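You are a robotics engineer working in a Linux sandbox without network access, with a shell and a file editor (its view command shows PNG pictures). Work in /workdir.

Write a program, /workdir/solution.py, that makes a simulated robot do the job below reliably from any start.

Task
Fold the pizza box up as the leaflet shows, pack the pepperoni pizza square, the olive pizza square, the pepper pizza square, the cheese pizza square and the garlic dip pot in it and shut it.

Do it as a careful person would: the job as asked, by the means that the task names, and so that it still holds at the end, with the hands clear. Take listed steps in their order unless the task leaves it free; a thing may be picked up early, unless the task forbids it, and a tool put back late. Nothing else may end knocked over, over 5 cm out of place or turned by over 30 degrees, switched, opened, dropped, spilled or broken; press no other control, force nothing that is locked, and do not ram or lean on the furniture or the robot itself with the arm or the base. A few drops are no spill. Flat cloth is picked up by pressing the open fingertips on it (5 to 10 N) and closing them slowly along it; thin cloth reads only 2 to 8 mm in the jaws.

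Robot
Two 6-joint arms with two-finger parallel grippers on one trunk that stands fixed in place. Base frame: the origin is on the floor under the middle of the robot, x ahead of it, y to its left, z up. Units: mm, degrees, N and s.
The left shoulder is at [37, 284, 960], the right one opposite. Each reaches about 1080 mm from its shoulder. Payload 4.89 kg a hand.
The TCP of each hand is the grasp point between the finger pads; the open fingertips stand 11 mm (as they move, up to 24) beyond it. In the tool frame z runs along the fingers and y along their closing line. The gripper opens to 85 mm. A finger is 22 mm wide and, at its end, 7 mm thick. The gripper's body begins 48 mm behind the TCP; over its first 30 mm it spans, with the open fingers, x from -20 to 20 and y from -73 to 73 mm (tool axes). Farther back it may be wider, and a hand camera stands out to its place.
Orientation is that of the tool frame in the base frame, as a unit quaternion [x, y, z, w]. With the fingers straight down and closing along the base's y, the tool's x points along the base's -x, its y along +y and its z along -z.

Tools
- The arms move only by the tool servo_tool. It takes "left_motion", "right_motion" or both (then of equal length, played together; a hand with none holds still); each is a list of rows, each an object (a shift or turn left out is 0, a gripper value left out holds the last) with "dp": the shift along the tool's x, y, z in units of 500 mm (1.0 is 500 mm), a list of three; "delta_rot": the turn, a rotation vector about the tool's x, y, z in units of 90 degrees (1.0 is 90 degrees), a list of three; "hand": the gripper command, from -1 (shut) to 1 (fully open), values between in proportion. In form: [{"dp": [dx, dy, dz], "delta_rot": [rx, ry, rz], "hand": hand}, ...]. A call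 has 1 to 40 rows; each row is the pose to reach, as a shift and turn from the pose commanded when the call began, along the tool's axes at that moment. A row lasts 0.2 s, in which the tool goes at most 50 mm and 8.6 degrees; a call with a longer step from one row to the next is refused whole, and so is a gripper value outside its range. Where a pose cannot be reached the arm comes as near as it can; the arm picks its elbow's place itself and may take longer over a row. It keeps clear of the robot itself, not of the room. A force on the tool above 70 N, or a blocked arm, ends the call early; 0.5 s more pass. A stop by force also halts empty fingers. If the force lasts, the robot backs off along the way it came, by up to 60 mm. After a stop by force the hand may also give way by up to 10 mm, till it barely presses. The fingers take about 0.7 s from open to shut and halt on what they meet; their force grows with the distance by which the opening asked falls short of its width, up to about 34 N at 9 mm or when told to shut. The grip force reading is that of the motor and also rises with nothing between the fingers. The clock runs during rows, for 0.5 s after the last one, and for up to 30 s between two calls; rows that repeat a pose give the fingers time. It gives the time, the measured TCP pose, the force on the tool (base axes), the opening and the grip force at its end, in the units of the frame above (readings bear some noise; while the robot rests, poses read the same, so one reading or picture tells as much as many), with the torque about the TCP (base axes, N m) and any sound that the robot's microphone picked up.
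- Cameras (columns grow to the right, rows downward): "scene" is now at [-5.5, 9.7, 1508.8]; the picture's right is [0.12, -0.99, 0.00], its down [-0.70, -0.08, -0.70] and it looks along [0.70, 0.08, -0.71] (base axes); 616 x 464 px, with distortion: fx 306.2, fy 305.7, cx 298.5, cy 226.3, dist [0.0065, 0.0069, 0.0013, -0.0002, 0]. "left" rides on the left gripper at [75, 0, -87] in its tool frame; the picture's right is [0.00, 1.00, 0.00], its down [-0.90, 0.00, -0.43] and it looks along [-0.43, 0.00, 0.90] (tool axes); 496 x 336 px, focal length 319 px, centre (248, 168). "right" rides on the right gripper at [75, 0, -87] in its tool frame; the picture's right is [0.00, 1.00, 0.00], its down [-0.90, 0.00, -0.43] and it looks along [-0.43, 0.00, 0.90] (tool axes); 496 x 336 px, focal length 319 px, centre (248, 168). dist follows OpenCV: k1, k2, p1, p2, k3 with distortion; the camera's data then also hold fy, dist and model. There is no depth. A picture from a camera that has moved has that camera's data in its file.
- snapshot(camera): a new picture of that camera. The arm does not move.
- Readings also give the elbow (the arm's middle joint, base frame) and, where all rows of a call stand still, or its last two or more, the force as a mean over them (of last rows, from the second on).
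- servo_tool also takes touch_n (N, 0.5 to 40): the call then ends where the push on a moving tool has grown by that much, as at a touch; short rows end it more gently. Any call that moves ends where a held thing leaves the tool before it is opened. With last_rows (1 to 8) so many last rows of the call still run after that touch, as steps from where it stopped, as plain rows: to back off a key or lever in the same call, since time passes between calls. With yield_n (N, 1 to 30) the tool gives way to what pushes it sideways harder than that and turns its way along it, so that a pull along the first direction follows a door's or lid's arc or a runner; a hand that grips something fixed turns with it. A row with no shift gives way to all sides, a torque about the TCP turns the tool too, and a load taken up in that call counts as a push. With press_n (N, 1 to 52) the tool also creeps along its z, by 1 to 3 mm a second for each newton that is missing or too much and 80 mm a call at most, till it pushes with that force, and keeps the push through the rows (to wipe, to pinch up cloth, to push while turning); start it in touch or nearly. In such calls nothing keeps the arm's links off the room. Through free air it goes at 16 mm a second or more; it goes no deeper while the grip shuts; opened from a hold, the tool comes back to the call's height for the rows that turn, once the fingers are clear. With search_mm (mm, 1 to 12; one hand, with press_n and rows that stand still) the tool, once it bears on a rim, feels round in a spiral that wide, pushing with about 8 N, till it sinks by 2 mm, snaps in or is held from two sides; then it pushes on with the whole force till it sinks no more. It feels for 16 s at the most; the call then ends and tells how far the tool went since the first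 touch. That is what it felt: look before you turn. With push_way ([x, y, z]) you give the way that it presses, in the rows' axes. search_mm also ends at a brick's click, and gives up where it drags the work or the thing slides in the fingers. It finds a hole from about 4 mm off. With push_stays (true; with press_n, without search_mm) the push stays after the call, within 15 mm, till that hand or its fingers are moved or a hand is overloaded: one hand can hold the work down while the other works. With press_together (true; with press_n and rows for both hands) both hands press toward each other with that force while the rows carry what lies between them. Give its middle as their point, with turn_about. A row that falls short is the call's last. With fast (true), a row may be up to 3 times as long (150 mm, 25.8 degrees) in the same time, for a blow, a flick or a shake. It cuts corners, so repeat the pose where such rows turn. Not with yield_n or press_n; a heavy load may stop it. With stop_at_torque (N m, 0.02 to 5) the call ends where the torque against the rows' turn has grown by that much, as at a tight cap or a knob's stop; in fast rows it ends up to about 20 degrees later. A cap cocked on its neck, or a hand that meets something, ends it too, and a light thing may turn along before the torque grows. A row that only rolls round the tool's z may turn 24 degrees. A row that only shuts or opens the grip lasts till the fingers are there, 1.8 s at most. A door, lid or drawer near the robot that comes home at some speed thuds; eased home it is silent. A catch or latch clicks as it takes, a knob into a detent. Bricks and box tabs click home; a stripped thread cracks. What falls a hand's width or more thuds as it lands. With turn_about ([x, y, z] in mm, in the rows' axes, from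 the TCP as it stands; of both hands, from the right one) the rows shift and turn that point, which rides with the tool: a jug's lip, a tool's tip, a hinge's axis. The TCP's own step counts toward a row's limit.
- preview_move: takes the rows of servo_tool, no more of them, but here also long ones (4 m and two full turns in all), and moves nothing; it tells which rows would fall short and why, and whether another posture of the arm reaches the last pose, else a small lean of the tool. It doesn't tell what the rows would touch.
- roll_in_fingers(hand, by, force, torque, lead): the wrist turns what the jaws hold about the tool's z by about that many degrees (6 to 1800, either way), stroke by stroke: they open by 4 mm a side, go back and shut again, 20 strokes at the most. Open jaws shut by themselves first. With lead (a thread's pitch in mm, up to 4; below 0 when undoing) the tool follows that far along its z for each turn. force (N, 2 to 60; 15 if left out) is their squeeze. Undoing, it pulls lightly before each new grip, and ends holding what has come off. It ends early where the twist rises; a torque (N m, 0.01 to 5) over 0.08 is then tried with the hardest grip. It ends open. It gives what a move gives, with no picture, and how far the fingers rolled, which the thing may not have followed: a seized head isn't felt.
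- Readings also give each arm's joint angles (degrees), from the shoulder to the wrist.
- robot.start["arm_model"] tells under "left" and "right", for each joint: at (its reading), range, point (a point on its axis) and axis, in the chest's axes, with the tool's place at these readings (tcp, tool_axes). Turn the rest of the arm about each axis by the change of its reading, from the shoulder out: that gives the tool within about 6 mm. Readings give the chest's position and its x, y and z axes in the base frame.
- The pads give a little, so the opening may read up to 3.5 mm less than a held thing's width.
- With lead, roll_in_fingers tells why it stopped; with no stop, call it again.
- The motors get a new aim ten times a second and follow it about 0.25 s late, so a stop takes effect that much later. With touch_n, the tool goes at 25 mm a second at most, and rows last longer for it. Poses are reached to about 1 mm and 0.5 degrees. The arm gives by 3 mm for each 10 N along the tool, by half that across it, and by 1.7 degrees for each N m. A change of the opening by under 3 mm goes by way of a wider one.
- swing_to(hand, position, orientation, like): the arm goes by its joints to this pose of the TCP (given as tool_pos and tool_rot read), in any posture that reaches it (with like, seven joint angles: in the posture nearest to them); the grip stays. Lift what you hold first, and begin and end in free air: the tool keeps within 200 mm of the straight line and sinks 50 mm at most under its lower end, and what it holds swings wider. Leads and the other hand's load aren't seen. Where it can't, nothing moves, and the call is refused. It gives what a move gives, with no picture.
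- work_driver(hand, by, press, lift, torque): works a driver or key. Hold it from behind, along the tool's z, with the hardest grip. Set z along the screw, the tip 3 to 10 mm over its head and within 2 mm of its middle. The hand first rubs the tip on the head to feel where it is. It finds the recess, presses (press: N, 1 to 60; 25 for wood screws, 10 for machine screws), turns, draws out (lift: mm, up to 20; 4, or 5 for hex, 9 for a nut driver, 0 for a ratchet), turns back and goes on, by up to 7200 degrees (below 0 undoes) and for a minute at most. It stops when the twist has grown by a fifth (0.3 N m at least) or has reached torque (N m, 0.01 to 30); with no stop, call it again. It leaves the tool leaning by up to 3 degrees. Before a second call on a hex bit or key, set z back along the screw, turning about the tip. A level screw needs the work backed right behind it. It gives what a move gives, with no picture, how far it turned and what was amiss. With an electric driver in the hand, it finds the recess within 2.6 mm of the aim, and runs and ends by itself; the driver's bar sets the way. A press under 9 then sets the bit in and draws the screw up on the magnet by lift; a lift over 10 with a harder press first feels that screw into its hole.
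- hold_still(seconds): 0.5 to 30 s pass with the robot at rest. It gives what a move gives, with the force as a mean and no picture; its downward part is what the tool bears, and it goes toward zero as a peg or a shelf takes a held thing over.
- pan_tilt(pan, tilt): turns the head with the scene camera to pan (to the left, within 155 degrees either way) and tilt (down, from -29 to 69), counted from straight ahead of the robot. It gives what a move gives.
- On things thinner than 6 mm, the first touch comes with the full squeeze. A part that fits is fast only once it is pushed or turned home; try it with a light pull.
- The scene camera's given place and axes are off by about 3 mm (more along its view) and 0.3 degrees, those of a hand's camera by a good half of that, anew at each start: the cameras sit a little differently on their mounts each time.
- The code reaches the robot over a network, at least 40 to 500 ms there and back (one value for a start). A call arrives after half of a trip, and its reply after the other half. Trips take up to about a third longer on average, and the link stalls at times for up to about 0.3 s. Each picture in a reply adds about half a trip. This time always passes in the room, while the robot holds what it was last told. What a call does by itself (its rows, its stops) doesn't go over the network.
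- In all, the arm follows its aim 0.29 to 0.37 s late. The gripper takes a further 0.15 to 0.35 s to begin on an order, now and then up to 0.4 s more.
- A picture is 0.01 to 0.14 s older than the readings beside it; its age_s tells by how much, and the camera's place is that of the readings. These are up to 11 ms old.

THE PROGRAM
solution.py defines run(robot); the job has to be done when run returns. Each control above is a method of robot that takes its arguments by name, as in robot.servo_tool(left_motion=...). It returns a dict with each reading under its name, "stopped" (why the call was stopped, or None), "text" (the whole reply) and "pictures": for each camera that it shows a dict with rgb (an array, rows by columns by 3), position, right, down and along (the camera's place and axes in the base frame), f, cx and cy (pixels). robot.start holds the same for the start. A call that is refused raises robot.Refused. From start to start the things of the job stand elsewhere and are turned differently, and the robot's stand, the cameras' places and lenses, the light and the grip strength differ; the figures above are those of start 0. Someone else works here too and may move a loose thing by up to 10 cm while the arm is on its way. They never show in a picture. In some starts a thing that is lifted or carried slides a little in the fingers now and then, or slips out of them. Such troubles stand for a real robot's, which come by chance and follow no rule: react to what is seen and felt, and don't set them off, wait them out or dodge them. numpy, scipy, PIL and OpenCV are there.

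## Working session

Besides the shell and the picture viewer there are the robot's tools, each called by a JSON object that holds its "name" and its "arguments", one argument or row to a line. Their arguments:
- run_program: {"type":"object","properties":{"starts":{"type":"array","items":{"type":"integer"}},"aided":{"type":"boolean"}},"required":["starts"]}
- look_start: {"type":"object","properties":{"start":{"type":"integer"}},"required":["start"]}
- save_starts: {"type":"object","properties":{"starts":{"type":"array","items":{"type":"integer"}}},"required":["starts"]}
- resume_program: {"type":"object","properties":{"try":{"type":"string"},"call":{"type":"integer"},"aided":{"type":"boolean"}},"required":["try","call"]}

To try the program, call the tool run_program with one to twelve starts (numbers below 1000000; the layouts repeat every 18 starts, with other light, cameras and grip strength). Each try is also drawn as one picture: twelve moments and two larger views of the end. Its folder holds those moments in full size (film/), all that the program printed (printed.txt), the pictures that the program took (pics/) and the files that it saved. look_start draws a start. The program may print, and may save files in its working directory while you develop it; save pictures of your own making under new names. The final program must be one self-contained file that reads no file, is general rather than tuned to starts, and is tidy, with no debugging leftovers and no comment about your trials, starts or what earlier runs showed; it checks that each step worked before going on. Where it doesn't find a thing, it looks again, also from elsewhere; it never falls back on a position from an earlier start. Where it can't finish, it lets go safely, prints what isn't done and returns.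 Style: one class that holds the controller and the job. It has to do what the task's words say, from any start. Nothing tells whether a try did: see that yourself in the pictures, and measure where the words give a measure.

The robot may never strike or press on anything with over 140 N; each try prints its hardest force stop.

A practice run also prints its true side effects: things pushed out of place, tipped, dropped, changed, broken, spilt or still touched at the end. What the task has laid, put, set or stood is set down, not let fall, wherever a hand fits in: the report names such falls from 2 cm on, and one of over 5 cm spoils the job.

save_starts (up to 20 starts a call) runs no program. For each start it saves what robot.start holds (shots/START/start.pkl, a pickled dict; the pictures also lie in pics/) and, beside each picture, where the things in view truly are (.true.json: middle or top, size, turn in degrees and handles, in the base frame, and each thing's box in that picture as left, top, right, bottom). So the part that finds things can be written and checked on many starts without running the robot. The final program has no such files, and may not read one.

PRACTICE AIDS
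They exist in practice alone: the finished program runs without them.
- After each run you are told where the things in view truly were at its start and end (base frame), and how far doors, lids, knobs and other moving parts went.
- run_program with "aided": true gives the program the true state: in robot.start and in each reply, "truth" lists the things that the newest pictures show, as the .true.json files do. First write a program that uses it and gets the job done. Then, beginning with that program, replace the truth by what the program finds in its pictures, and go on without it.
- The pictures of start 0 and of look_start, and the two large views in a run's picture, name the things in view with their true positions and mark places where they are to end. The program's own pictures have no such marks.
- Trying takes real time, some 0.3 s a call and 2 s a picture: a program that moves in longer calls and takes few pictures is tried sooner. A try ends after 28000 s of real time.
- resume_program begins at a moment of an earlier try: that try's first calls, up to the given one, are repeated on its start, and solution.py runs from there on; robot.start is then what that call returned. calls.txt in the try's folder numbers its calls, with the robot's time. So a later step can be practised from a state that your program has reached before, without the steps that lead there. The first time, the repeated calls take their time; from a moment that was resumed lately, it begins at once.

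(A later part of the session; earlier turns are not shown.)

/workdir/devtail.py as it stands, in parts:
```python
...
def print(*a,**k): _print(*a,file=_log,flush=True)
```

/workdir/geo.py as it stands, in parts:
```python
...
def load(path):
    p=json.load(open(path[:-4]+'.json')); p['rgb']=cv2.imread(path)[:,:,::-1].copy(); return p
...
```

```bash
cd /workdir && sed -n 800,1170p final.py; cat devtail.py; cat e4.py mk.py
```

```text
        hand = "right"
        self.scoop(hand, np.array([0, -201.0, 0]), V, U, 48, 68)
        crease = np.array([-100.5, 1.5])

        def face(wall, bend, distance):
            """A point (v, z) on the inner wall's outside, for the front wall's angle and the bend after it."""
            return (crease + 48 * panel_way(wall) + 6.8 * panel_way(wall + bend / 2)
                    + distance * panel_way(wall + bend) + 1.5 * panel_way(wall + bend - 90))

        def jaws(point, opening):
            """The inner finger's pad at a point (v, z)."""
            return self.at((0, point[0] - opening / 2, point[1]), lean(0, 180), opening)

        def behind(wall, bend):
            """Where the inner finger's pad is when the finger's back bears on the inner wall's end."""
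            angle, step, back = wall + bend, np.array([12, 6]), np.array([6.5, 0])
            overlap = np.interp(angle, (25, 45, 70, 110, 180), (11, 19, 17, 11, 4))
            point = face(wall, bend, 44.7) - overlap * panel_way(max(angle, 90)) - step
            if angle > 90:
                point += panel_way(angle - 90) * max(0, (step - back) @ panel_way(angle - 90))
            return np.array([point[0], max(point[1], 2.5)])

        bend_at = partial(np.interp, xp=(0, 5, 20, 45, 65, 92), fp=(40, 45, 52, 57, 66, 78))
        self.move(hand, [jaws(behind(0, 20) + step, 0) for step in ((-8, 30), (-6, 0), (-2, 0))]
                  + [jaws(behind(0, bend), 0) for bend in (26, 32, 37)]
                  + [jaws(behind(wall, bend_at(wall)), 0) for wall in (0, 2, 5, 9, 14, 20, 26, 32, 38, 45)])
        self.move(hand, [jaws(behind(wall, bend_at(wall)), opening)
                         for wall, opening in zip(np.linspace(50, 92, 8), np.linspace(0, 36, 8))]
                  + [jaws(behind(93, bend), 38) for bend in (82, 87, 87, 87, 87)])
        self.check(self.force(hand)[2] > 1.8, "the front wall slipped off the finger")
        for bends in (np.linspace(95, 135, 6), np.linspace(140, 168, 5)):
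            points = [face(92, bend, np.interp(bend, (90, 170), (28.5, 32))) for bend in bends]
            self.move(hand, [jaws(point, point[0] - crease[0] + 1) for point in points])
        middle = crease[0] + 3.4
        self.heard = ""
        self.move(hand, [self.at((0, middle, z), lean(0, 180), opening) for z, opening in ((22, 10), (24, 7), (25, 7), (25, 7))]
                  + [self.at((0, middle, 28), lean(0, 180, -54), 7)], turn=6)
        for newtons in (20, 35, 48):
            self.press(hand, newtons, rows=8)
            if self.heard.count("click") > 1:
                break
        self.move(hand, [self.shifted(hand, opening=opening) for opening in (24, 24, 55, 55, 55)])
        self.rise(hand, 110)
        self.check(self.heard.count("click") > 1, "the tabs did not click into their slots")
        self.bent.update(front=89, top=83, inner=96)

    def hold_for_lid(self, look=True):
        self.hold("right", (-15, 20), lean(30, 180, -22), look, left=0)

    def raise_back(self):
        """Hook the flap up, take it in the fingers and swing the lid until the back wall stands."""
        self.hold_for_lid()
        hand = "left"
        crease = np.array([self.scoop(hand, np.array([0, 381.5, 0]), -V, -U, 39, 55) - 100.5, 1.5])

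        def on_flap(wall, lid, flap, distance):
            """A point (-v, z) of the flap."""
            return crease + 48 * panel_way(wall) + 193 * panel_way(wall + lid) + distance * panel_way(wall + lid + flap)

        def hook(slope, flap, overlap):
            return self.pad_pose(np.zeros(3), -V, -U, *(on_flap(0.55 * slope, 0.45 * slope, flap, 39) - (1, overlap)))

        def grip(wall, lid, flap, opening, aside=0):
            depth, height = on_flap(wall, lid, flap, 19)
            return self.at((0, -depth - aside, height), lean(wall + lid + flap - 90), opening)

        lifting = ((0, 34, 14), (0, 42, 14), (1, 48, 14), (3, 50, 14), (6, 50, 14), (10, 50, 14), (15, 48, 15),
                   (21, 45, 16), (28, 42, 17), (35, 39, 18), (42, 36, 19), (49, 34, 20), (55, 33, 21))
        self.play({hand: self.rows(hand, [hook(0, 0, -4), hook(0, 25, 14)], step=10) + [hook(*stage) for stage in lifting]})
        self.move(hand, [grip(30, 25, 33, opening, opening / 2) for opening in (36, 22, 8, 0, 0, 0)])
        self.check(self.opening(hand) > 1.5, "the flap is not in the fingers")
        self.move(hand, [grip(wall, 25 - 10 * part, 33 - 33 * part, 0) for wall, part in np.linspace((30, 0), (90, 1), 13)[1:]])
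        self.play({hand: [self.shifted(hand)] * 13}, press_n=7, push_way=[0, 0, -1])
        self.move(hand, [grip(wall, 10, max(0, 80 - wall), 0) for wall in np.linspace(91, 56, 8)[1:]]
                  + [grip(56, 10, 24, opening) for opening in (30, 60, 80)])
        self.move(hand, [self.shifted(hand, (0, 20, 60))], step=15)
        self.bent.update(back=33, lid=18, flap=6)
        self.release()
        self.arrange()

    def on_lid(self, tip, tool, opening):
        """The pose for a point and axes given in the raised lid's frame, whose origin is on the lid's crease."""
        wall, slope = self.bent["back"] + 2, rot(U, self.bent["back"] + self.bent["lid"] + 4)
        return self.at((0, 101.5 + 48 * cos(wall), 1.5 + 48 * sin(wall)) + slope @ tip, slope @ tool, opening)

    def bend_by_grip(self, pose, angle, rest, opening):
        """Take a panel in the left fingers, turn it about its crease, let it come back and let go."""
        self.travel("left", pose(0, 80, 75))
        self.move("left", [pose(0, 80, 45)])
        self.check(not self.feel("left", pose(0, 80, 0), 4), "the fingers met the lid")
        self.move("left", [pose(0, closing, 0) for closing in (50, 20, 0, 0, 0, 0)])
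        self.check(self.opening("left") > 1.5, "the card is not in the fingers")
        self.move("left", [pose(a, 0, 0) for a in np.linspace(0, angle, int(angle / 7.5) + 1)[1:]] + [pose(angle, 0, 0)] * 5)
        self.move("left", [pose(a, 0, 0) for a in np.linspace(angle, rest, 9)[1:]]
                  + [pose(rest, opening, back) for back in (0, 0, 0, 30, 60, 85)])

    def fold_wing(self, su):
        """Turn a wing of the lid in, then pinch it flat against the lid; it springs back just past square."""
        self.hold_for_lid(look=False)
        tool = frame(np.array([-su * sin(18), -cos(18), 0]), -UP)

        def gripping(angle, opening, back):
            turn = rot(V, -su * angle)
            return self.on_lid(su * 92 * U + turn @ ((su * 21, 153, 0) - back * tool[:, 2]), turn @ tool, opening)

        def straddling(angle, opening, back=0, under=0):
            rolled = tool @ rot(UP, -su * angle)
            pad = np.array([su * 68, 152, -1.5 - 11 * sin(angle) - under])
            return self.on_lid(pad - rolled[:, 1] * opening / 2 - back * tool[:, 2], rolled, opening)

        self.bend_by_grip(gripping, 130, 70, 30)
        self.move("left", [straddling(0, 80, 85, 38), straddling(0, 80, 0, 38), straddling(0, 80), straddling(44, 80)])
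        closing = ((44, 66), (43, 57), (37, 54), (30, 50), (23, 46), (16, 42), (9, 37), (3, 31), (0, 24), (0, 16), (0, 10))
        self.move("left", [straddling(*stage) for stage in closing] + [straddling(0, 6)] * 12)
        pinched = self.opening("left")
        self.move("left", [straddling(0, opening) for opening in (20, 40, 60, 80, 80)]
                  + [straddling(0, 80, 0, 30), straddling(0, 80, 85, 30)])
        self.check(pinched < 12, "the wing is not pinched flat")
        self.bent["wing", su] = 98

    def fold_flap(self):
        self.hold_for_lid(look=False)

        def gripping(angle, opening, back):
            turn = rot(U, angle)
            return self.on_lid(193 * V + turn @ V * (17 + back), turn @ frame(-V, -UP), opening)

        self.bend_by_grip(gripping, 115, 60, 50)
        self.bent["flap"] = 62
        self.release()

    # ------------------------------------------------------------------ packing

    def look_for_food(self, point, half, distance):
        """Look at a spot with the right hand's camera, over the fingers, and tell the food around it."""
        self.travel("right", self.view_pose("right", point + 0.1 * distance * self.axes[:, 1], self.axes @ lean(0, -90), distance))
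        return self.find_food(self.picture("right"), point, half)

    def in_the_box(self, food):
        return abs(self.in_box(food.top)[:2]).max() < 100

    def follow_box(self):
        """Measure the box from where the hands are. Gives the right hand's picture."""
        pictures = [self.picture("scene"), self.picture("right")]
        self.search_box(pictures[0])
        self.fit_box(pictures)
        return pictures[1]

    def contents(self):
        """The food in the box."""
        self.travel("right", self.view_pose("right", self.in_base((0, 15, 0)), self.axes @ lean(0, -90), 320))
        return list(filter(self.in_the_box, self.find_food(self.follow_box(), self.origin, 130)))

    def in_slot(self, food, name):
        """Whether the food lies in the slot of that name, clear of the other slots and of the lid's wings and flap."""
        off = abs(self.in_box(food.top)[:2] - SLOTS[name])
        if POT in (food.name, name):
            return food.name == name and off.max() < 30
        return off.max() < 6 and abs(sin(food.heading - heading(self.axes))) < sin(9)

    def seek(self, name):
        """Find a thing outside the box: on the tray, else around it. Failing that, another of its shape will do."""
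        middle, (across, along, _) = self.tray[0], self.axes.T
        spots = (middle, (middle + self.origin) / 2, middle + 150 * across, middle - 150 * across, middle - 150 * along,
                 self.origin + 200 * across, self.origin - 160 * across)
        others = []
        for spot in spots:
            seen = [food for food in self.look_for_food(spot, 230, 360) if not self.in_the_box(food)]
            others += [food for food in seen if POT not in (food.name, name)]
            for food in seen:
                if food.name == name:
                    return food
        self.check(others, f"the {name} is not found")
        return others[0]

    def grasp(self, food, slot):
        """Tool axes for taking the food and for setting it down, leaned alike about the line of the jaws."""
        away = food.top - ARM_BASE["right"]
        first, last = (np.degrees(np.arctan2(-away[0], away[1])), -90) if food.name == POT else (food.heading, 0)
        first = (first + 135) % 180 - 135
        for tilt in range(0, 41, 4):
            put = self.axes @ rot(UP, last) @ lean(tilt, -90, -min(6, tilt / 2) * (slot[0] > 0))
            for take in (rot(UP, first + turn) @ lean(tilt, -90) for turn in (0, 180)):
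                ends = [(point + 55 * UP, tool) for point, tool in ((food.top, take), (self.in_base((*slot, 20)), put))]
                if (all(self.span("right", (point - 20 * tool[:, 2], tool)) < REACH for point, tool in ends)
                        and abs(heading(self.wrist("right", *ends[0])[1].T @ take)) < 160):
                    return self.axes.T @ take, self.axes.T @ put, 11 + 9 * sin(tilt)
        self.check(False, f"the {food.name} is out of reach")

    def pick(self, food, slot):
        """Look at the food from close by and take it. Gives the tool axes and fingertip height for its slot."""
        hand, width = "right", 50 if food.name == POT else 52

        def around(lift, opening):
            return self.at((*self.in_box(food.top)[:2], height + lift), take, width)[:2] + (opening,)

        for _ in range(3):
            take, put, height = self.grasp(food, slot)
            self.travel(hand, around(80, 85))
            near = [seen for seen in self.find_food(self.picture(hand), food.top, 150) if (seen.name == POT) == (food.name == POT)]
            self.check(near, f"the {food.name} is gone")
            expected, food = food, min(near, key=lambda seen: np.linalg.norm(seen.top - food.top) - 60 * (seen.name == food.name))
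            if np.linalg.norm(food.top - expected.top) < 12:
                break
        take, put, height = self.grasp(food, slot)
        wide = width + (8 if self.in_the_box(food) else 15)
        self.move(hand, [around(55, wide)] + [around(55 if self.in_the_box(food) else 25, wide)] * 2)
        self.check(not self.feel(hand, around(0, wide), 3), "the fingers met something beside the food")
        self.move(hand, [around(0, width - 5)] * 5)
        self.check(abs(self.opening(hand) - width) < 3.5, f"the {food.name} is not in the fingers")
        self.carrying = True
        return put, height

    def place(self, slot, tool, height):
        """Carry what the right hand holds low over the table and the front wall, and set it down in a slot."""
        hand, width = "right", self.opening("right")

        def over(spot, lift):
            return self.at((*spot, height - 1 + lift), tool, width)[:2] + (None,)

        def still_held():
            self.carrying = self.opening(hand) > width - 2.5
            self.check(self.carrying, "the food slipped out of the fingers")

        start = self.tip(hand)[:2]
        self.move(hand, [self.shifted(hand, lift * UP) for lift in (12, 36)], step=15)
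        still_held()
        if abs(start).max() > 190:
            self.travel(hand, over(start * 150 / abs(start).max(), 36))
            still_held()
        if abs(start).max() > 100:
            self.move(hand, [self.shifted(hand, 26 * UP)])
        self.travel(hand, over(slot, 62))
        for _ in range(3):
            still_held()
            before = self.in_base((*slot, 0))
            picture = self.follow_box()
            if np.linalg.norm(self.in_base((*slot, 0)) - before) < 8:
                break
            self.travel(hand, over(slot, 62))
        sideways, tip = unit(tool[:2, 0]), self.tip(hand)
        slid = [(self.in_box(food.top) - tip)[:2] @ sideways for food in self.find_food(picture, self.in_base(tip), 60, 62)]
        spot = slot - sideways * next((distance for distance in slid if abs(distance) < 15), 0)
        self.move(hand, [over(spot, 52)])
        self.check(self.feel(hand, over(spot, -8), 2.5) and self.tip(hand)[2] < height + 11, "the food does not go down into its place")
        self.move(hand, [self.shifted(hand, opening=width + 8)] * 3)
        self.carrying = False
        self.move(hand, [self.shifted(hand, lift * UP) for lift in (12, 40, 75)], step=20)
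        self.aim[hand] = self.pose(hand)

    def pack(self, name):
        """Fill the slots up to that of the thing named, and put right what lies askew in the box."""
        due = list(SLOTS)[:list(SLOTS).index(name) + 1]
        self.travel("left", self.rest_pose("left"))
        for _ in range(5):
            inside = self.contents()
            if not self.well_placed(2.5):
                self.arrange()
                self.travel("left", self.rest_pose("left"))
                continue
            free = [slot for slot in due if not any(self.in_slot(food, slot) for food in inside)]
            if not free:
                return
            strays = [(np.linalg.norm(self.in_box(food.top)[:2] - SLOTS[slot]), slot, food) for food in inside for slot in free
                      if (food.name == POT) == (slot == POT) and not any(self.in_slot(food, other) for other in due)]
            _, slot, food = min(strays, key=lambda stray: stray[0]) if strays else (0, free[0], self.seek(free[0]))
            self.place(SLOTS[slot], *self.pick(food, SLOTS[slot]))
        self.check(False, f"the {name} does not stay in its place")

    # ------------------------------------------------------------------ shutting

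    def horn(self, v, z):
        """The right fingers, shut and leaned toward the lid, with the upper corner of their tips at a point."""
        return self.at((0, v - 11 * cos(25), z + 11 * sin(25)), lean(25, -90))

    def behind_lid(self, wall, lid, tilt, opening, distance, gap=0):
        """The left hand's upper finger on the lid's outside, that far from the lid's crease."""
        slope = wall + lid
        across = panel_way(180 - tilt)
        clear = 1.5 + gap + max(0, 6.5 * across @ panel_way(slope + 90))
        point = (-101.5, 1.5) + 48 * panel_way(wall) + distance * panel_way(slope) + clear * panel_way(slope - 90)
        depth, height = point - across * opening / 2
        return self.at((0, -depth, height), lean(-tilt), opening)

    def shut(self):
        """Swing the lid over, its wings inside the sides, and slide its flap down behind the front wall."""
        self.arrange()
        self.travel("right", self.horn(-150, 90), self.horn(-130, 30))
        self.travel("left", self.at((0, 330, 290), lean(-30)), self.at((0, 350, 150), lean(-60)))
        self.move("left", [self.behind_lid(33, 18, 60, 0, 50, 35)])
        self.move("right", [self.horn(-104, 30)], step=10)
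        stages = np.array([(33, 18, 60, 0, 50, 12), (40, 24, 58, 0, 50, 0), (58, 30, 50, 0, 50, 0), (76, 35, 40, 10, 50, 0),
                           (89, 40, 30, 40, 52, 0), (91, 50, 24, 58, 58, 0), (91, 62, 20, 68, 64, 0), (91, 73, 18, 72, 67, 0)])
        self.move("left", [self.behind_lid(*(np.interp(part, range(8), column) for column in stages.T))
                           for part in np.linspace(0, 7, 22)])
        self.move("right", [self.horn(-122, 32), self.horn(-125, 54), self.horn(-105, 54)], step=20)
        self.move("right", [self.horn(-85, 54)], step=4)
        self.press("left", 18, rows=13)
        self.move("right", [self.horn(-99, 54)], step=1)
        self.move("right", [self.horn(-110, 56), self.horn(-110, 105), self.horn(-60, 105)], step=20)
        self.feel("right", self.horn(-60, 40), 12)
        self.check(self.tip("right")[2] < 60, "the flap did not go in behind the front wall")
        self.aim["left"] = self.pose("left")
        self.move("left", [self.shifted("left", lift * UP, 82) for lift in (0, 0, 0, 10, 30, 60, 100)])
        self.rise("right", 100)
        self.robot.hold_still(seconds=2)
        self.feel("right", self.horn(-60, 40), 2)
        self.check(self.tip("right")[2] < 63, "the lid does not stay shut")

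    # ------------------------------------------------------------------ the whole job

    def steps(self):
        """What is to be done, in its order."""
        where = {-1: "near", 1: "far"}
        steps = [("find the blank and the tray", self.look_round)]
        steps += [(f"fold the {where[su]} side up", partial(self.fold_side, su)) for su in (-1, 1)]
        steps += [(f"fold the {where[su]} {end} ear in", partial(self.fold_ear, su, sv))
                  for su, sv, end in ((-1, 1, "back"), (1, 1, "back"), (1, -1, "front"), (-1, -1, "front"))]
        steps += [("lock the front wall", self.roll_front), ("fold the back wall up", self.raise_back)]
        steps += [(f"fold the lid's {where[su]} wing in", partial(self.fold_wing, su)) for su in (1, -1)]
        steps += [("fold the lid's flap in", self.fold_flap)]
        steps += [(f"pack the {name}", partial(self.pack, name)) for name in SLOTS]
        return steps + [("shut the box", self.shut)]

    def let_go(self):
        """Set down what is carried, open the fingers and take both hands away from the work."""
        for hand in ("right", "left") if self.holder != "right" else HANDS:
            try:
                self.aim[hand] = self.pose(hand)
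                if hand == "right" and self.carrying:
                    self.feel(hand, self.shifted(hand, (2 - self.tip(hand)[2]) * UP), 3)
                    self.carrying = False
                if self.tip(hand)[2] < 260:
                    opening = min(85, self.opening(hand) + 10)
                    back = -self.aim[hand][1][:, 2] @ self.axes
                    self.move(hand, [self.shifted(hand, distance * back, opening) for distance in (2, 2, 2, 15, 40, 70)])
                    self.rise(hand, 200)
                self.travel(hand, self.rest_pose(hand))
            except (RuntimeError, self.robot.Refused) as trouble:
                print(f"The {hand} hand could not draw back fully: {trouble}.")
        self.holder = None

    def attempt(self, name, step):
        """Try a step up to three times, letting go and looking again after each failure. Tells whether it worked."""
        for again in range(3):
            try:
                if again and self.box_seen:
                    self.locate(left=90)
                step()
                return True
            except (RuntimeError, self.robot.Refused) as trouble:
                print(f"Could not {name}: {trouble}.")
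                self.let_go()
        return False

    def run(self):
        steps = self.steps()
        while steps and self.attempt(*steps[0]):
            steps.pop(0)
        if steps:
            print("Not done:", "; ".join(name for name, _ in steps))
        else:
            self.let_go()
            print("The box is folded, packed and shut.")


def run(robot):
    PizzaBoxJob(robot).run()

# ======================= development tail (not part of the final program)
import pickle, time, traceback
np.set_printoptions(precision=1,suppress=True,linewidth=220)
class Rob:
    def __init__(s,r): s.r=r; s.start=r.start; s.Refused=r.Refused; s.n=0; s.T={}; s.fresh={}; s.note(r.start)
    def note(s,o):
        t=o.get('truth')
        if t:
            if isinstance(t,dict): t=t['things']
            d={x['name']:x for x in t}; s.T.update(d); s.fresh.update(d)
    def __getattr__(s,k):
        f=getattr(s.r,k)
        def g(**kw):
            o=f(**kw); s.n+=1
            if k=='snapshot': s.note(o)
            else: s.fresh={}
            return o
        return g
KEEP=('aim','heard','holder','origin','axes','box_seen','bent','table_edge','table_axes','tray','mounts','carrying')
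class Dev(PizzaBoxJob):
    npic=0
    def state(s): return {k:getattr(s,k) for k in KEEP}
    def send(s,motions,options):
        import sys as _s
        f=_s._getframe(1); names=[]
        while f:
            n=f.f_code.co_name
            if n not in('play','move','send','feel','travel','<dictcomp>','<lambda>'): names.append(f'{n}:{f.f_lineno}')
            if len(names)>=1: break
            f=f.f_back
        super().send(motions,options)
        st=s.now['stopped'] or ''
        for h,x in motions.items():
            o='left' if h=='right' else 'right'
            print(f"#{s.robot.n} {s.now['time']:.0f}s {names[0]} {h[0]} tip{s.tip(h)} e{s.axes.T@(s.pose(h)[0]-x[-1][0])} F{s.force(h)} w{s.opening(h):.0f} j{s.now[h+'_joint angles'][-1]:.0f}"+(f" oF{s.force(o)}" if len(motions)==1 and s.holder else ''),'TOUCH' if 'as was asked' in st else st[:110],*[l[:200] for l in s.now['text'].split('\n') if any(k in l.lower() for k in('heard','short','out of reach'))])
    def picture(s,camera):
        p=super().picture(camera)
        pickle.dump(dict(pic={k:v for k,v in p.items() if k!='log'},state=s.state(),truth=dict(s.robot.fresh)),open(f'p{s.robot.n:03d}_{camera}.pkl','wb'))
        return p
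    def truth(s):
        b=s.robot.fresh.get('pizza box')
        e='' if not b else f"err{np.r_[s.axes.T@(s.origin-[*b['centre'][:2],740]),heading(s.axes)-b['yaw']]}"
        return e+' '+' '.join(''.join(w[0] for w in n[10:].split()).upper()+'=%.0f'%x['now'] for n,x in sorted(s.robot.fresh.items()) if 'now' in x and abs(x['now'])>2)
    def fit_box(s,pictures,**kw):
        q=super().fit_box(pictures,**kw)
        print(f"   FIT {''.join(p['camera'][0] for p in pictures)} {kw or ''} q={q:.1f} {s.origin} {heading(s.axes):.1f}",s.truth())
        return q
    def find_food(s,p,*a):
        F=super().find_food(p,*a); T=s.robot.fresh
        print('   FOOD',*[f"{f.name[:7]}{s.in_box(f.top)[:2]}"+('' if f.heading is None else '%.0f'%((f.heading-heading(s.axes)+90)%180-90))+(f" e{s.axes[:2,:2].T@(f.top[:2]-T[f.name]['centre'][:2])};" if f.name in T else ';') for f in F])
        return F
    def attempt(s,name,step):
        k=[n for n,_ in s.steps()].index(name)
        print('STEP',k,name,'call',s.robot.n); pickle.dump(s.state(),open(f's{k}.pkl','wb'))
        ok=super().attempt(name,step)
        if s.aided: s.picture('scene'); print('   AFTER',k,s.truth())
        return ok
    def check(s,c,t):
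        if not c: print('   FAILED',t,'call',s.robot.n); _print(f"{s.now['time']:.0f}s #{s.robot.n} {t}"[:120])
        PizzaBoxJob.check(c,t)
    aided=property(lambda s:bool(s.robot.T))
_log=open('log.txt','w')
_print=print
def print(*a,**k): _print(*a,file=_log,flush=True)
def run(robot):
    j=Dev(Rob(robot))
    try: j.run()
    except Exception: print(traceback.format_exc()); _print(traceback.format_exc()[-300:])
import sys
src=open('final.py').read()
if 'def run(robot)' in src: src=src[:src.index('def run(robot)')]
open('solution.py','w').write(src+open('devtail.py').read()+open(sys.argv[1]).read())
```

```bash
cd /workdir && for d in runs/036_start* runs/037_start*; do echo $d; grep -m2 "FIT" $d/log.txt; grep -m1 mounts $d/log.txt; grep -m1 "hold.*TOUCH" $d/log.txt; done; diff <(sed -n '/def find_edges/,/def fit_box/p' final_v1.py) <(sed -n '/def find_edges/,/def find_feet/p' final.py); diff <(sed -n '/def fit_box/,/def view_pose/p' final_v1.py) <(sed -n '/def fit_box/,/def view_pose/p' final.py); diff <(sed -n '/def survey/,/def place_by/p' final_v1.py | head -50) <(sed -n '/def survey/,/def place_by/p' final.py)
```

```text
runs/036_start18
   FIT s {'height': True} q=11.4 [802.1 186.5 731.3] 11.5 err[ 3.1 -0.1 -8.7 -0.5] 
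   FIT slr  q=50.6 [725.3 196.3 741.2] 3.9 err[-0.7 -0.6  1.2 -0.1] 
   FIT slrslr {'mounts': True} q=164.8 [708.8 198.2 741.3] 0.7 err[-0.2 -0.8  1.3 -0.3] 
#46 62s hold:643 r tip[  1.5 -13.9   7.3] e[ 1.5  1.2 15.3] F[0.4 0.2 0.2] w0 j-61 oF[ 0.   0.1 -0.7] TOUCH
runs/036_start22
   FIT s {'height': True} q=8.9 [733.  192.8 736.5] -6.8 err[-0.6  4.8 -3.5  0.2] 
   FIT slr  q=50.4 [697.  223.2 741.1] -39.2 err[-1.7 -1.1  1.1 -0.2] 
   FIT slrslr {'mounts': True} q=173.4 [687.3 259.2 741.2] -43.0 err[ 0.1  0.4  1.2 -0. ] 
#68 106s hold:643 r tip[  1.7 -14.6   7.6] e[ 1.7  0.4 15.6] F[-0.6 -0.   0.4] w0 j-8 oF[ 0.3  1.3 -0.1] TOUCH
runs/036_start30
   FIT s {'height': True} q=10.1 [710.3 181.3 731.6] -35.3 err[ 4.3  8.3 -8.4 -0.3] 
   FIT slr  q=57.5 [692.3 244.1 741. ] -41.3 err[-2.7  0.5  1.   0.7] 
   FIT slrslr {'mounts': True} q=183.7 [692.6 255.7 741.2] -44.2 err[-0.8  0.2  1.2 -0.2] 
#46 77s hold:643 r tip[ -0.1 -15.1   7.7] e[-0.3 -0.  15.7] F[0.1 0.6 0.8] w0 j-7 oF[ 0.3 -0.3  0.1] TOUCH
runs/036_start32
   FIT s {'height': True} q=5.5 [817.2 108.8 739.5] 36.8 err[-1.6 -4.  -0.5 -0.2] 
   FIT slr  q=52.9 [774.1  93.6 741.3] 3.9 err[ 0.  -1.4  1.3 -0.1] 
   FIT slrslr {'mounts': True} q=155.2 [756.4 102.4 741.3] 1.2 err[-0.6  0.5  1.3  0.2] 
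#37 50s hold:643 r tip[ -1.7 -16.    7.6] e[-1.7 -0.9 15.6] F[0.9 0.5 1.4] w0 j-70 oF[-0.2  0.2  0.2] TOUCH
runs/036_start33
   FIT s {'height': True} q=7.9 [806.6 323.3 735. ] 20.8 err[ 8.6  1.3 -5.  -0.2] 
   FIT slr  q=32.6 [744.4 284.  742.2] 7.4 err[-1.5  1.2  2.2  0.4] 
   FIT slrslr {'mounts': True} q=164.1 [714.3 281.1 741.2] 0.5 err[ 0.3  0.1  1.2 -0.5] 
#82 135s hold:643 r tip[ -0.8 -15.    7.6] e[-0.8  0.1 15.6] F[-0.7 -0.2  0.8] w0 j-56 oF[0.  0.2 0.6] TOUCH
runs/036_start47
   FIT s {'height': True} q=13.3 [787.3 144.9 737. ] -6.4 err[ 1.2  1.  -3.  -0.4] 
   FIT slr  q=23.8 [709.2 108.9 741.2] 0.0 err[-0.8 -1.1  1.2  0. ] 
   FIT slrslr {'mounts': True} q=166.3 [702.2 103.9 741.1] -0.5 err[-0.8 -1.1  1.1  0.5] 
#37 48s hold:643 r tip[  0.4 -14.1   7.8] e[ 0.4  0.9 15.8] F[ 0.3 -0.7  0.5] w0 j-67 oF[ 0.5 -0.1  0. ] TOUCH
runs/037_start18
   FIT s {'height': True} q=11.4 [802.7 186.7 730.9] 11.5 err[ 3.7 -0.  -9.1 -0.5] 
   FIT slr  q=21.1 [803.  185.7 730.9] 12.1 err[ 3.8 -1.2 -9.1  0.1] 
   FIT slrslr {'mounts': True} q=133.3 [799.7 185.2 730.9] 11.5 err[ 0.5 -0.9 -9.1 -0.5] 
#13 16s hold:690 r tip[-16.4 -54.7  17.7] e[ 1.6  0.3 25.7] F[0.3 0.  1.5] w0 j-81 oF[-0.7  0.6 -0.3] TOUCH
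runs/037_start22
   FIT s {'height': True} q=8.9 [733.  192.8 736.5] -6.8 err[-0.6  4.8 -3.5  0.2] 
   FIT slr  q=42.3 [732.8 187.2 736.5] -7.2 err[-0.1 -0.8 -3.5 -0.2] 
   FIT slrslr {'mounts': True} q=178.9 [732.7 188.8 736.5] -7.1 err[-0.4  0.8 -3.5 -0.1] 
#13 15s hold:690 r tip[-17.3 -54.5  12.3] e[ 0.7  0.5 20.3] F[-0.5  0.   1.3] w0 j-55 oF[ 0.3  0.2 -0.3] TOUCH
runs/037_start33
   FIT s {'height': True} q=7.9 [806.6 323.3 735. ] 20.8 err[ 8.6  1.3 -5.  -0.2] 
   FIT slr  q=29.9 [801.7 321.6 735. ] 21.0 err[ 3.5  1.4 -5.   0. ] 
   FIT slrslr {'mounts': True} q=180.5 [799.9 319.  735. ] 20.9 err[ 0.9 -0.4 -5.  -0.1] 
#13 20s hold:690 r tip[-17.3 -55.6  15.4] e[ 0.7 -0.6 23.4] F[-0.   0.2  1.4] w0 j-84 oF[ 0.2 -0.2  0. ] TOUCH
runs/037_start35
   FIT s {'height': True} q=7.0 [779.2 206.6 734.4] -12.6 err[-0.1  1.6 -5.6  0.4] 
   FIT slr  q=51.9 [782.4 205.1 734.4] -12.7 err[ 3.3  0.9 -5.6  0.3] 
   FIT slrslr {'mounts': True} q=172.2 [779.2 204.9 734.4] -12.7 err[ 0.2 -0.  -5.6  0.3] 
#13 22s hold:690 r tip[-17.8 -55.3  14.4] e[ 0.1 -0.4 22.4] F[-0.4 -0.1  0.3] w0 j-49 oF[ 0.5 -0.4 -0.4] TOUCH
runs/037_start38
   FIT s {'height': True} q=8.6 [759.7 250.9 733.3] 23.9 err[ 2.7  1.9 -6.7 -0.1] 
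   FIT slr  q=43.9 [761.2 249.8 733.3] 23.9 err[ 3.7  0.3 -6.7 -0.1] 
   FIT slrslr {'mounts': True} q=167.9 [757.6 247.4 733.3] 24.0 err[-0.6 -0.4 -6.7  0. ] 
#13 16s hold:690 r tip[-17.8 -55.   15.7] e[ 0.3 -0.1 23.7] F[ 1.1 -0.7  0.9] w0 j-91 oF[-0.7  0.5 -0.4] TOUCH
runs/037_start46
   FIT s {'height': True} q=8.0 [718.6 257.1 738.1] 2.1 err[ 1.6 -1.  -1.9  0.1] 
   FIT slr  q=59.3 [716.7 255.1 738.1] 1.8 err[-0.4 -2.9 -1.9 -0.2] 
   FIT slrslr {'mounts': True} q=174.0 [716.6 257.4 738.1] 1.9 err[-0.4 -0.6 -1.9 -0.1] 
#13 21s hold:690 r tip[-17.4 -55.6  10.9] e[ 0.6 -0.6 18.9] F[ 1.  -0.6  0.8] w0 j-61 oF[ 0.1 -0.4  0.1] TOUCH
38c38
<     def fit_box(self, pictures, height=False, mounts=False):
---
>     def find_feet(self, picture, leeway):
5a6
>         find = self.find_feet if self.bent["back"] else self.find_edges
11c12
<                 points, normals, offset, weight = self.find_edges(picture, leeway)
---
>                 points, normals, offset, weight = find(picture, leeway)
14,15c14,16
<     def calibrate(self, overview):
<         """Measure the cameras' mounts from views of the flat blank at two rolls of each hand."""
---
>     def look_round(self):
>         """Find the things, and measure the cameras' mounts from views of the blank at two rolls of each hand."""
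>         overview = self.survey()
```

```bash
cd /workdir && head -60 runs/037_start22/log.txt; python -c "
import json,glob
for k in range(18):
    t=json.load(open(glob.glob(f'shots/{k}/pics/*scene*.true.json')[0]))
    t=t['things'] if isinstance(t,dict) else t
    print(k,[ (x['name'],x.get('centre'),x.get('top')) for x in t if x['name'] in('pizza box','tray')])
"
```

```text
STEP 0 find the blank and the tray call 0
   FIT s {'height': True} q=8.9 [733.  192.8 736.5] -6.8 err[-0.6  4.8 -3.5  0.2] 
#2 3s locate:508 l tip[-65.5 250.8 204.5] e[1.3 0.8 4.1] F[-0.7  0.9 -0.4] w85 j-21 
#2 3s locate:508 r tip[ -57.  -136.4  182. ] e[ 1.3  3.6 -0.4] F[-0.5  0.   0.1] w85 j35 
   FIT slr  q=42.3 [732.8 187.2 736.5] -7.2 err[-0.1 -0.8 -3.5 -0.2] 
#6 7s locate:508 l tip[ -1.7 316.4 195.6] e[-1.7 -0.4 -4.8] F[-0.5  0.5  0.4] w85 j-114 
#6 7s locate:508 r tip[  -2.4 -203.2  182.9] e[-2.4 -4.9  0.5] F[-1.   0.5  0.2] w85 j-61 
   FIT slr  q=50.9 [732.2 189.  736.5] -6.9 err[-0.9  0.9 -3.5  0.1] 
   FIT slrslr {'mounts': True} q=178.9 [732.7 188.8 736.5] -7.1 err[-0.4  0.8 -3.5 -0.1] 
   AFTER 0 err[-0.4  0.8 -3.5 -0.1] 
STEP 1 fold the near side up call 10
#11 10s hold:687 l tip[  0.1 316.9 200.2] e[ 0.1  0.  -0.2] F[-0.1  0.1 -0.8] w85 j-114 
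#12 12s hold:688 r tip[-17.8 -53.5  60.1] e[0.1 1.6 0.1] F[0.5 0.1 0.2] w0 j-55 
#13 15s hold:690 r tip[-17.3 -54.5  12.3] e[ 0.7  0.5 20.3] F[-0.5  0.   1.3] w0 j-55 oF[ 0.3  0.2 -0.3] TOUCH
#14 18s press:276 r tip[-17.4 -54.7  11.9] e[ 0.7  0.5 -0.4] F[-5.7 -2.  32.8] w0 j-55 oF[0.2 0.2 0.3] 
#15 19s locate:508 l tip[  0.6 317.4 200.4] e[ 0.6  0.5 -0. ] F[-0.3 -0.8 -0.4] w85 j-114 oF[-5.  -0.6 31.8] 
   FIT sl  q=27.2 [732.7 188.9 736.5] -7.1 err[-0.4  0.8 -3.5 -0.1] 
#18 23s engage:716 l tip[-128.2  -14.6   29.7] e[-0.6 -2.5 -0.6] F[1.  0.3 0.3] w50 j-87 oF[-5.  -0.9 33.2] 
#19 25s engage:719 l tip[-125.3  -12.6    6.4] e[ 2.2 -0.6 12.1] F[0.5 1.  2.5] w50 j-87 oF[-5.  -1.2 32.7] TOUCH
   FAILED something lies beside the edge call 19
Could not fold the near side up: something lies beside the edge.
#20 27s let_go:1135 l tip[-131.8  -13.    76.6] e[-0.1 -0.7 -1.6] F[-1.   0.3  0. ] w60 j-87 oF[-3.9 -1.2 31.4] 
#21 29s rise:281 l tip[-134.4  -11.6  202.1] e[-2.7  1.   1.2] F[-0.3  1.   0.8] w60 j-87 oF[-4.4 -1.8 31.5] 
#22 32s let_go:1137 l tip[-266.2  198.9  340.7] e[ 3.1 -0.6 -2.2] F[-0.1  0.3 -0.3] w85 j-18 oF[-4.7 -1.4 32.3] 
#23 34s let_go:1135 r tip[-17.4 -94.2  51.9] e[  0.4  -0.2 -17.6] F[ 0.4 -0.1 -0.6] w10 j-58 oF[ 0.  -0.2  0.3] 
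#24 36s rise:281 r tip[-17.5 -90.6 200.8] e[-0.1  3.6  0.8] F[ 0.4 -0.2  0.7] w10 j-58 oF[-0.9  0.7 -0.2] 
#25 40s let_go:1137 r tip[-164.5 -638.2  340.7] e[ 1.6 -4.2 -2.2] F[ 0.4 -0.1 -0.1] w85 j-19 oF[-0.4  0.6 -0.4] 
#26 44s locate:508 l tip[ -0.3 317.7 202.9] e[-0.3  0.8  2.5] F[-0.   0.2 -0.3] w85 j-115 
   FIT sl  q=30.3 [731.3 183.2 736.5] -7.0 err[-0.7  0.1 -3.5 -0. ] 
#29 45s hold:687 l tip[ -1.  316.6 200.9] e[-1.  -0.3  0.5] F[ 0.  -1.  -0.7] w85 j-114 
#30 49s hold:688 r tip[-21.1 -52.9  64. ] e[-3.   2.   3.9] F[-0.4 -0.3  0.2] w0 j-56 
#31 53s hold:690 r tip[-17.6 -52.5  12.3] e[ 0.5  2.4 20.2] F[0.6 0.6 1.7] w0 j-56 oF[-0.3  0.3 -0.7] TOUCH
#32 55s press:276 r tip[-17.6 -52.7  11.7] e[ 0.9  0.7 -0.4] F[-3.9 -3.4 31.6] w0 j-56 oF[ 1.  -0.4 -0.2] 
#33 57s locate:508 l tip[ -1.3 317.1 200.1] e[-1.3  0.2 -0.3] F[ 0.2 -0.5  0.3] w85 j-114 oF[-4.3 -2.4 31.1] 
   FIT sl  q=26.1 [731.7 183.4 736.5] -7.1 err[-0.4  0.4 -3.5 -0.1] 
#36 61s engage:716 l tip[-125.3  -11.9   28.7] e[ 2.4  0.1 -1.6] F[ 0.4 -0.3  0.7] w50 j-87 oF[-4.4 -2.8 32.6] 
#37 63s engage:719 l tip[-128.3  -11.5    5.9] e[-0.6  0.4 11.7] F[0.3 0.5 1.9] w50 j-87 oF[-4.6 -2.1 31.5] TOUCH
   FAILED something lies beside the edge call 37
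Could not fold the near side up: something lies beside the edge.
#38 65s let_go:1135 l tip[-133.9  -11.9   79.5] e[ 0.4 -0.3  1.8] F[0.4 0.6 0.2] w60 j-87 oF[-4.7 -3.2 31.1] 
#39 67s rise:281 l tip[-136.2  -11.8  198.4] e[-2.1 -0.  -0.7] F[0. 0. 0.] w60 j-87 oF[-3.  -2.3 31.8] 
#40 70s let_go:1137 l tip[-267.4  206.3  345.2] e[1.6 1.3 2.1] F[ 0.5 -0.1  0.9] w86 j-18 oF[-4.6 -2.6 32.2] 
#41 72s let_go:1135 r tip[-18.7 -89.8  53.3] e[ -0.9   2.3 -16.1] F[-0.  -0.5 -0.4] w10 j-58 oF[ 0.7 -0.4 -0.7] 
#42 74s rise:281 r tip[-19.1 -92.  200.4] e[-0.3 -2.2  0.4] F[-0.6 -1.1  0.2] w10 j-58 oF[ 0.1 -0.1  0. ] 
#43 78s let_go:1137 r tip[-163.1 -627.8  345.8] e[2.3 0.8 2.8] F[0.7 0.8 0.5] w86 j-18 oF[ 0.2 -0.4 -0.2] 
#44 82s locate:508 l tip[ -1.9 316.  200.6] e[-1.9 -1.  -0. ] F[-0.   0.1 -0.3] w86 j-114 
   FIT sl  q=29.5 [730.8 178.9 736.5] -7.0 err[-0.3  0.8 -3.5  0. ] 
#47 83s hold:687 l tip[  0.9 316.5 201. ] e[ 0.9 -0.4  0.4] F[ 0.3 -0.1  0.5] w86 j-114 
#48 87s hold:688 r tip[-20.3 -54.7  58.4] e[-2.4  0.3 -1.6] F[-0.1  0.6 -1. ] w0 j-56 
#49 91s hold:690 r tip[-17.9 -54.4  12.4] e[-0.   0.6 20.4] F[ 0.1 -1.2  0.8] w0 j-56 oF[0.3 0.5 0.6] TOUCH
#50 93s press:276 r tip[-17.9 -54.4  11.9] e[ 0.9  0.5 -0.5] F[-4.  -0.5 31.3] w0 j-56 oF[-0.   0.4  0.9] 
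#51 95s locate:508 l tip[  0.4 315.9 200.2] e[ 0.4 -1.  -0.4] F[ 0.   0.7 -0.6] w86 j-114 oF[-4.4 -1.  31.5] 
   FIT sl  q=26.9 [731.  179.  736.5] -6.9 err[-0.2  1.  -3.5  0.1] 
#54 98s engage:716 l tip[-127.   -12.6   30.9] e[ 0.4 -0.7  0.7] F[0.4 0.2 1. ] w50 j-86 oF[-4.2 -1.1 31.8] 
#55 101s engage:719 l tip[-126.4  -11.8    6.4] e[ 1.   0.1 12.2] F[-0.4  0.1  1. ] w50 j-86 oF[-3.2 -0.9 30.8] TOUCH
   FAILED something lies beside the edge call 55
Could not fold the near side up: something lies beside the edge.
#56 103s let_go:1135 l tip[-135.4  -13.9   79.4] e[-2.3 -1.7  1.2] F[ 0.7  0.3 -0.6] w60 j-86 oF[-2.3 -0.9 30.7] 
#57 104s rise:281 l tip[-134.2  -12.7  196.1] e[ 1.3  1.2 -3.9] F[-0.   1.  -0.1] w60 j-86 oF[-4.4 -0.7 31.6] 
#58 108s let_go:1137 l tip[-266.8  211.5  345. ] e[1.5 1.5 2.1] F[0.3 0.3 0.5] w85 j-19 oF[-4.8 -2.2 31.7] 
0 [('pizza box', [799.0, 186.0, 741.0], None)]
1 [('pizza box', [809.0, 215.0, 741.0], None)]
2 [('pizza box', [758.0, 248.0, 741.0], None)]
3 [('pizza box', [806.0, 244.0, 741.0], None)]
4 [('pizza box', [733.0, 188.0, 741.0], None)]
5 [('pizza box', [746.0, 267.0, 741.0], None)]
6 [('pizza box', [739.0, 264.0, 741.0], None)]
7 [('pizza box', [740.0, 178.0, 741.0], None)]
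8 [('pizza box', [755.0, 176.0, 741.0], None)]
9 [('pizza box', [787.0, 197.0, 741.0], None)]
10 [('pizza box', [717.0, 258.0, 741.0], None)]
11 [('pizza box', [786.0, 144.0, 741.0], None)]
12 [('pizza box', [702.0, 178.0, 741.0], None)]
13 [('pizza box', [794.0, 83.0, 741.0], None)]
14 [('pizza box', [816.0, 113.0, 741.0], None)]
15 [('pizza box', [799.0, 319.0, 741.0], None)]
16 [('pizza box', [824.0, 221.0, 741.0], None)]
17 [('pizza box', [779.0, 205.0, 741.0], None)]
```

```bash
cd /workdir && grep -n "origin\[2\]\|origin = \|def " final_v1.py | sed -n 30,90p; sed -n '/def drag/,/def hold/p' final_v1.py; head -20 runs/036_start18/log.txt
```

```text
216:    def play(self, motions, **options):
233:    def send(self, motions, options):
260:    def move(self, hand, poses, step=45, turn=8, **options):
263:    def travel(self, hand, *poses):
266:    def feel(self, hand, pose, newtons):
270:    def press(self, hand, newtons, way=-UP, shift=(0, 0, 0), rows=7):
275:    def rise(self, hand, height, opening=None):
283:    def picture(self, camera):
292:    def remount(picture, change):
298:    def pixels(picture, points):
308:    def colours(self, picture, points):
313:    def grid(middle, half_u, half_v, pitch, axes=np.eye(3)):
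319:    def filled(polygons, half, pitch):
329:    def match(evidence, stencil, headings):
338:    def table_map(self, scene):
340:        points = self.grid(np.array([750, 150, self.origin[2]]), 500, 750, 5)
348:    def shape(self):
359:    def search_box(self, scene):
365:        def stencil(angle):
382:    def find_edges(self, picture, leeway):
419:    def fit_box(self, pictures, height=False, mounts=False):
443:            self.origin = self.origin + change[:3]
451:    def view_pose(self, hand, point, tool, distance):
457:    def view_box(self, hand, roll, farther=0):
465:    def locate(self, **rolls):
478:    def find_table_edge(self, scene):
495:    def find_tray(self, scene):
499:        def stencil(angle):
511:    def tone_map(self, picture, middle, half, height):
513:        points = self.grid(middle * (1, 1, 0) + (self.origin[2] + height) * UP, half, half, 1.5)
517:    def find_squares(self, picture, middle, half, raised):
519:        def rim(angle):
534:    def topping(self, picture, middle, angle):
544:    def find_pot(self, picture, middle, half, raised):
553:    def find_food(self, picture, middle, half, raised=0):
557:    def rest_pose(self, hand):
561:    def survey(self):
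574:    def calibrate(self, overview):
578:        origin = self.origin
588:    def place_by_edge(self, depth, gap):
597:    def work_place(self):
605:    def well_placed(self, slack=1.0):
610:    def drag(self):
623:        def above(hand, height, index=0):
635:        self.origin = self.origin + (self.tip("left")[2] - 6 * sin(tilt) - 2.5) * UP
642:    def carry(self):
656:    def arrange(self):
669:    def lay_out(self):
677:    def hold(self, hand, spot, tool, look=True, **rolls):
697:    def release(self):
704:    def pad_pose(self, edge, inward, camera, depth, height):
712:    def engage(self, hand, edge, inward, camera, depth, approach=False):
725:    def preload(angle, push):
729:    def scoop(self, hand, edge, inward, camera, length, angle):
749:    def fold_side(self, su):
774:    def fold_ear(self, su, sv):
785:        def finger(u, v, opening, z=12):
796:    def roll_front(self):
802:        def face(wall, bend, distance):
807:        def jaws(point, opening):
811:        def behind(wall, bend):
    def drag(self):
        """Slide the blank toward its work place under a fingertip of each hand."""
        origin, axes = self.work_place()
        shift, twist = 1.08 * (origin - self.origin), 1.1 * heading(self.axes.T @ axes)
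        parts = np.linspace(0, 1, int(max(4, (np.linalg.norm(shift) + 5 * abs(twist)) / 10)))
        front = ((0, -45), (50, -45)) if self.bent["front"] else ((0, -185), (60, -185), (60, -125), (50, -45))
        choices = {"left": ((0, 330), (70, 330), (75, 280), (80, 230), (80, 165), (80, 125)), "right": front}
        paths = {}
        for hand, spots in choices.items():
            borne = [spot for spot in spots if (self.in_base((*spot, 0)) - self.table_edge) @ self.table_axes[:, 0] > 25]
            spot = (*(borne or spots[::-1])[0], 3)
            paths[hand] = [self.origin + shift * part + self.axes @ rot(UP, twist * part) @ spot for part in parts]

        def above(hand, height, index=0):
            away = paths[hand][0] - ARM_BASE[hand]
            tool = rot(UP, np.degrees(np.arctan2(away[1], away[0]))) @ lean(0, 0, -tilt)
            return paths[hand][index] + height * UP - tip_length(0) * tool[:, 2], tool, 0

        for tilt in range(9, 37, 3):
            if all(self.span(hand, above(hand, 90, index)) < REACH for hand in HANDS for index in (0, -1)):
                break
        start = 60 if self.bent["side", -1] else 20
        self.play({hand: self.route(hand, [above(hand, 90), above(hand, start)]) for hand in HANDS})
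        for hand in HANDS:
            self.check(self.feel(hand, above(hand, -18), 4) and self.tip(hand)[2] < 18, "no card under the finger")
        self.origin = self.origin + (self.tip("left")[2] - 6 * sin(tilt) - 2.5) * UP
        self.play({hand: [self.shifted(hand, self.axes.T @ (point - path[0])) for point in path[:1] * 4 + path]
                   for hand, path in paths.items()}, press_n=28, push_way=list(-self.aim["left"][1][2]))
        self.origin, self.axes = origin * (1, 1, 0) + self.origin * UP, axes
        self.play({hand: [self.shifted(hand, height * UP) for height in (15, 45, 85, 120)] for hand in HANDS})
        self.aim = {hand: self.pose(hand) for hand in HANDS}

    def carry(self):
        """Slide the box, its lid up, to its work place by the front wall."""
        self.travel("left", self.rest_pose("left"))
        origin, axes = self.work_place()
        tool = self.axes.T @ self.reaching("right", [self.in_base((0, -98, 110))], self.axes @ lean(), tip_length(60) * UP)
        self.travel("right", self.at((0, -98, 110), tool, 60), self.at((0, -98, 62), tool, 60))
        self.check(not self.feel("right", self.at((0, -98, 30), tool, 60), 3), "the fingers met the box")
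        self.move("right", [self.at((0, -98, 30), tool, opening) for opening in (45, 30, 18, 10, 6, 6, 6)])
        self.check(self.opening("right") > 7.5, "the front wall is not in the fingers")
        self.origin, self.axes = origin, axes
        self.move("right", [self.at((0, -98, 30), tool, 6)], step=14, turn=4)
        self.move("right", [self.at((0, -98, 30), tool, opening) for opening in (20, 40, 55, 55)])
        self.rise("right", 110)

    def arrange(self):
        """Move the box until it lies where both hands can work on it."""
        for _ in range(6):
            if self.well_placed():
                return
            if self.bent["back"]:
                self.carry()
                self.locate(left=0)
            else:
                self.drag()
                self.locate(left=0, right=0)
        self.check(self.well_placed(2), "the box does not slide into place")

    def lay_out(self):
        """Bring the blank within reach of both hands, square to the table."""
        overview = self.survey()
        self.drag()
        self.locate(left=0, right=0)
        self.arrange()
        self.calibrate(overview)

    def hold(self, hand, spot, tool, look=True, **rolls):
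STEP 0 lay the blank out call 0
   FIT s {'height': True} q=11.4 [802.1 186.5 731.3] 11.5 err[ 3.1 -0.1 -8.7 -0.5] 
#2 4s drag:586 l tip[ -1.4 330.8  21.3] e[-1.4  0.8 -1.7] F[-0.1  0.2  0.5] w0 j-12 
#2 4s drag:586 r tip[   2.5 -184.6   21.6] e[ 2.5  0.5 -1.4] F[ 0.3 -0.4  0.2] w0 j-9 
#3 6s drag:588 l tip[ -0.7 329.7  13.3] e[-0.7 -0.3 28.3] F[ 0.1 -0.4  1.2] w0 j-12 TOUCH
#4 7s drag:588 r tip[   2.4 -184.3   13.1] e[ 2.4  0.8 28.1] F[ 0.5  0.9 -1. ] w0 j-9 TOUCH
#5 12s drag:590 l tip[-23.9 354.1   2.7] e[ 4.9 -0.5 -0.4] F[ 8.3 -6.4 27.7] w0 j-15 
#5 12s drag:590 r tip[-136.5 -147.2    2.9] e[ 6.8 -1.1 -0.7] F[12.9 -2.9 28.2] w0 j-4 
#6 14s drag:593 l tip[ -2.1 331.3 107.1] e[-4.5 -0.4 -7.5] F[ 0.9 -0.4 -1. ] w0 j-15 
#6 14s drag:593 r tip[  -8.3 -182.9  104.1] e[ -4.   -0.4 -10.7] F[ 1.   0.3 -1.6] w0 j-4 
#7 15s locate:469 l tip[-63.9 249.1 201.2] e[ 3.  -0.9  0.7] F[ 0.3 -0.9  0.5] w86 j-16 
#7 15s locate:469 r tip[ -59.4 -141.3  182.9] e[-1.1 -1.3  0.8] F[ 0.3 -0.6 -0.2] w85 j30 
   FIT slr  q=50.6 [725.3 196.3 741.2] 3.9 err[-0.7 -0.6  1.2 -0.1] 
#11 18s drag:586 l tip[ -2.2 329.5  25.6] e[-2.2 -0.4  2.6] F[0.1 0.1 0.2] w0 j-13 
#11 18s drag:586 r tip[  -1.9 -184.5   25.6] e[-1.8  0.4  2.6] F[-1.   0.2 -0.3] w0 j-10 
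#12 20s drag:588 l tip[ -1.2 331.    3.5] e[-1.3  1.  18.5] F[ 0.4 -0.7  0.3] w0 j-13 TOUCH
#13 22s drag:588 r tip[  -0.9 -185.4    3.3] e[-0.9 -0.5 18.3] F[ 0.6 -0.   1.1] w0 j-10 TOUCH
#14 24s drag:590 l tip[  0.8 332.8   2.4] e[-0.2 -0.4 -0.8] F[-7.8 -3.6 27.3] w0 j-13 
#14 24s drag:590 r tip[ -33.7 -183.     2.8] e[ 7.6 -1.6 -0.1] F[14.  -2.8 27.8] w0 j-9 
#15 26s drag:593 l tip[ -0.4 332.  110.8] e[-1.3  0.6 -3.3] F[0.3 0.1 0.8] w0 j-13 
```

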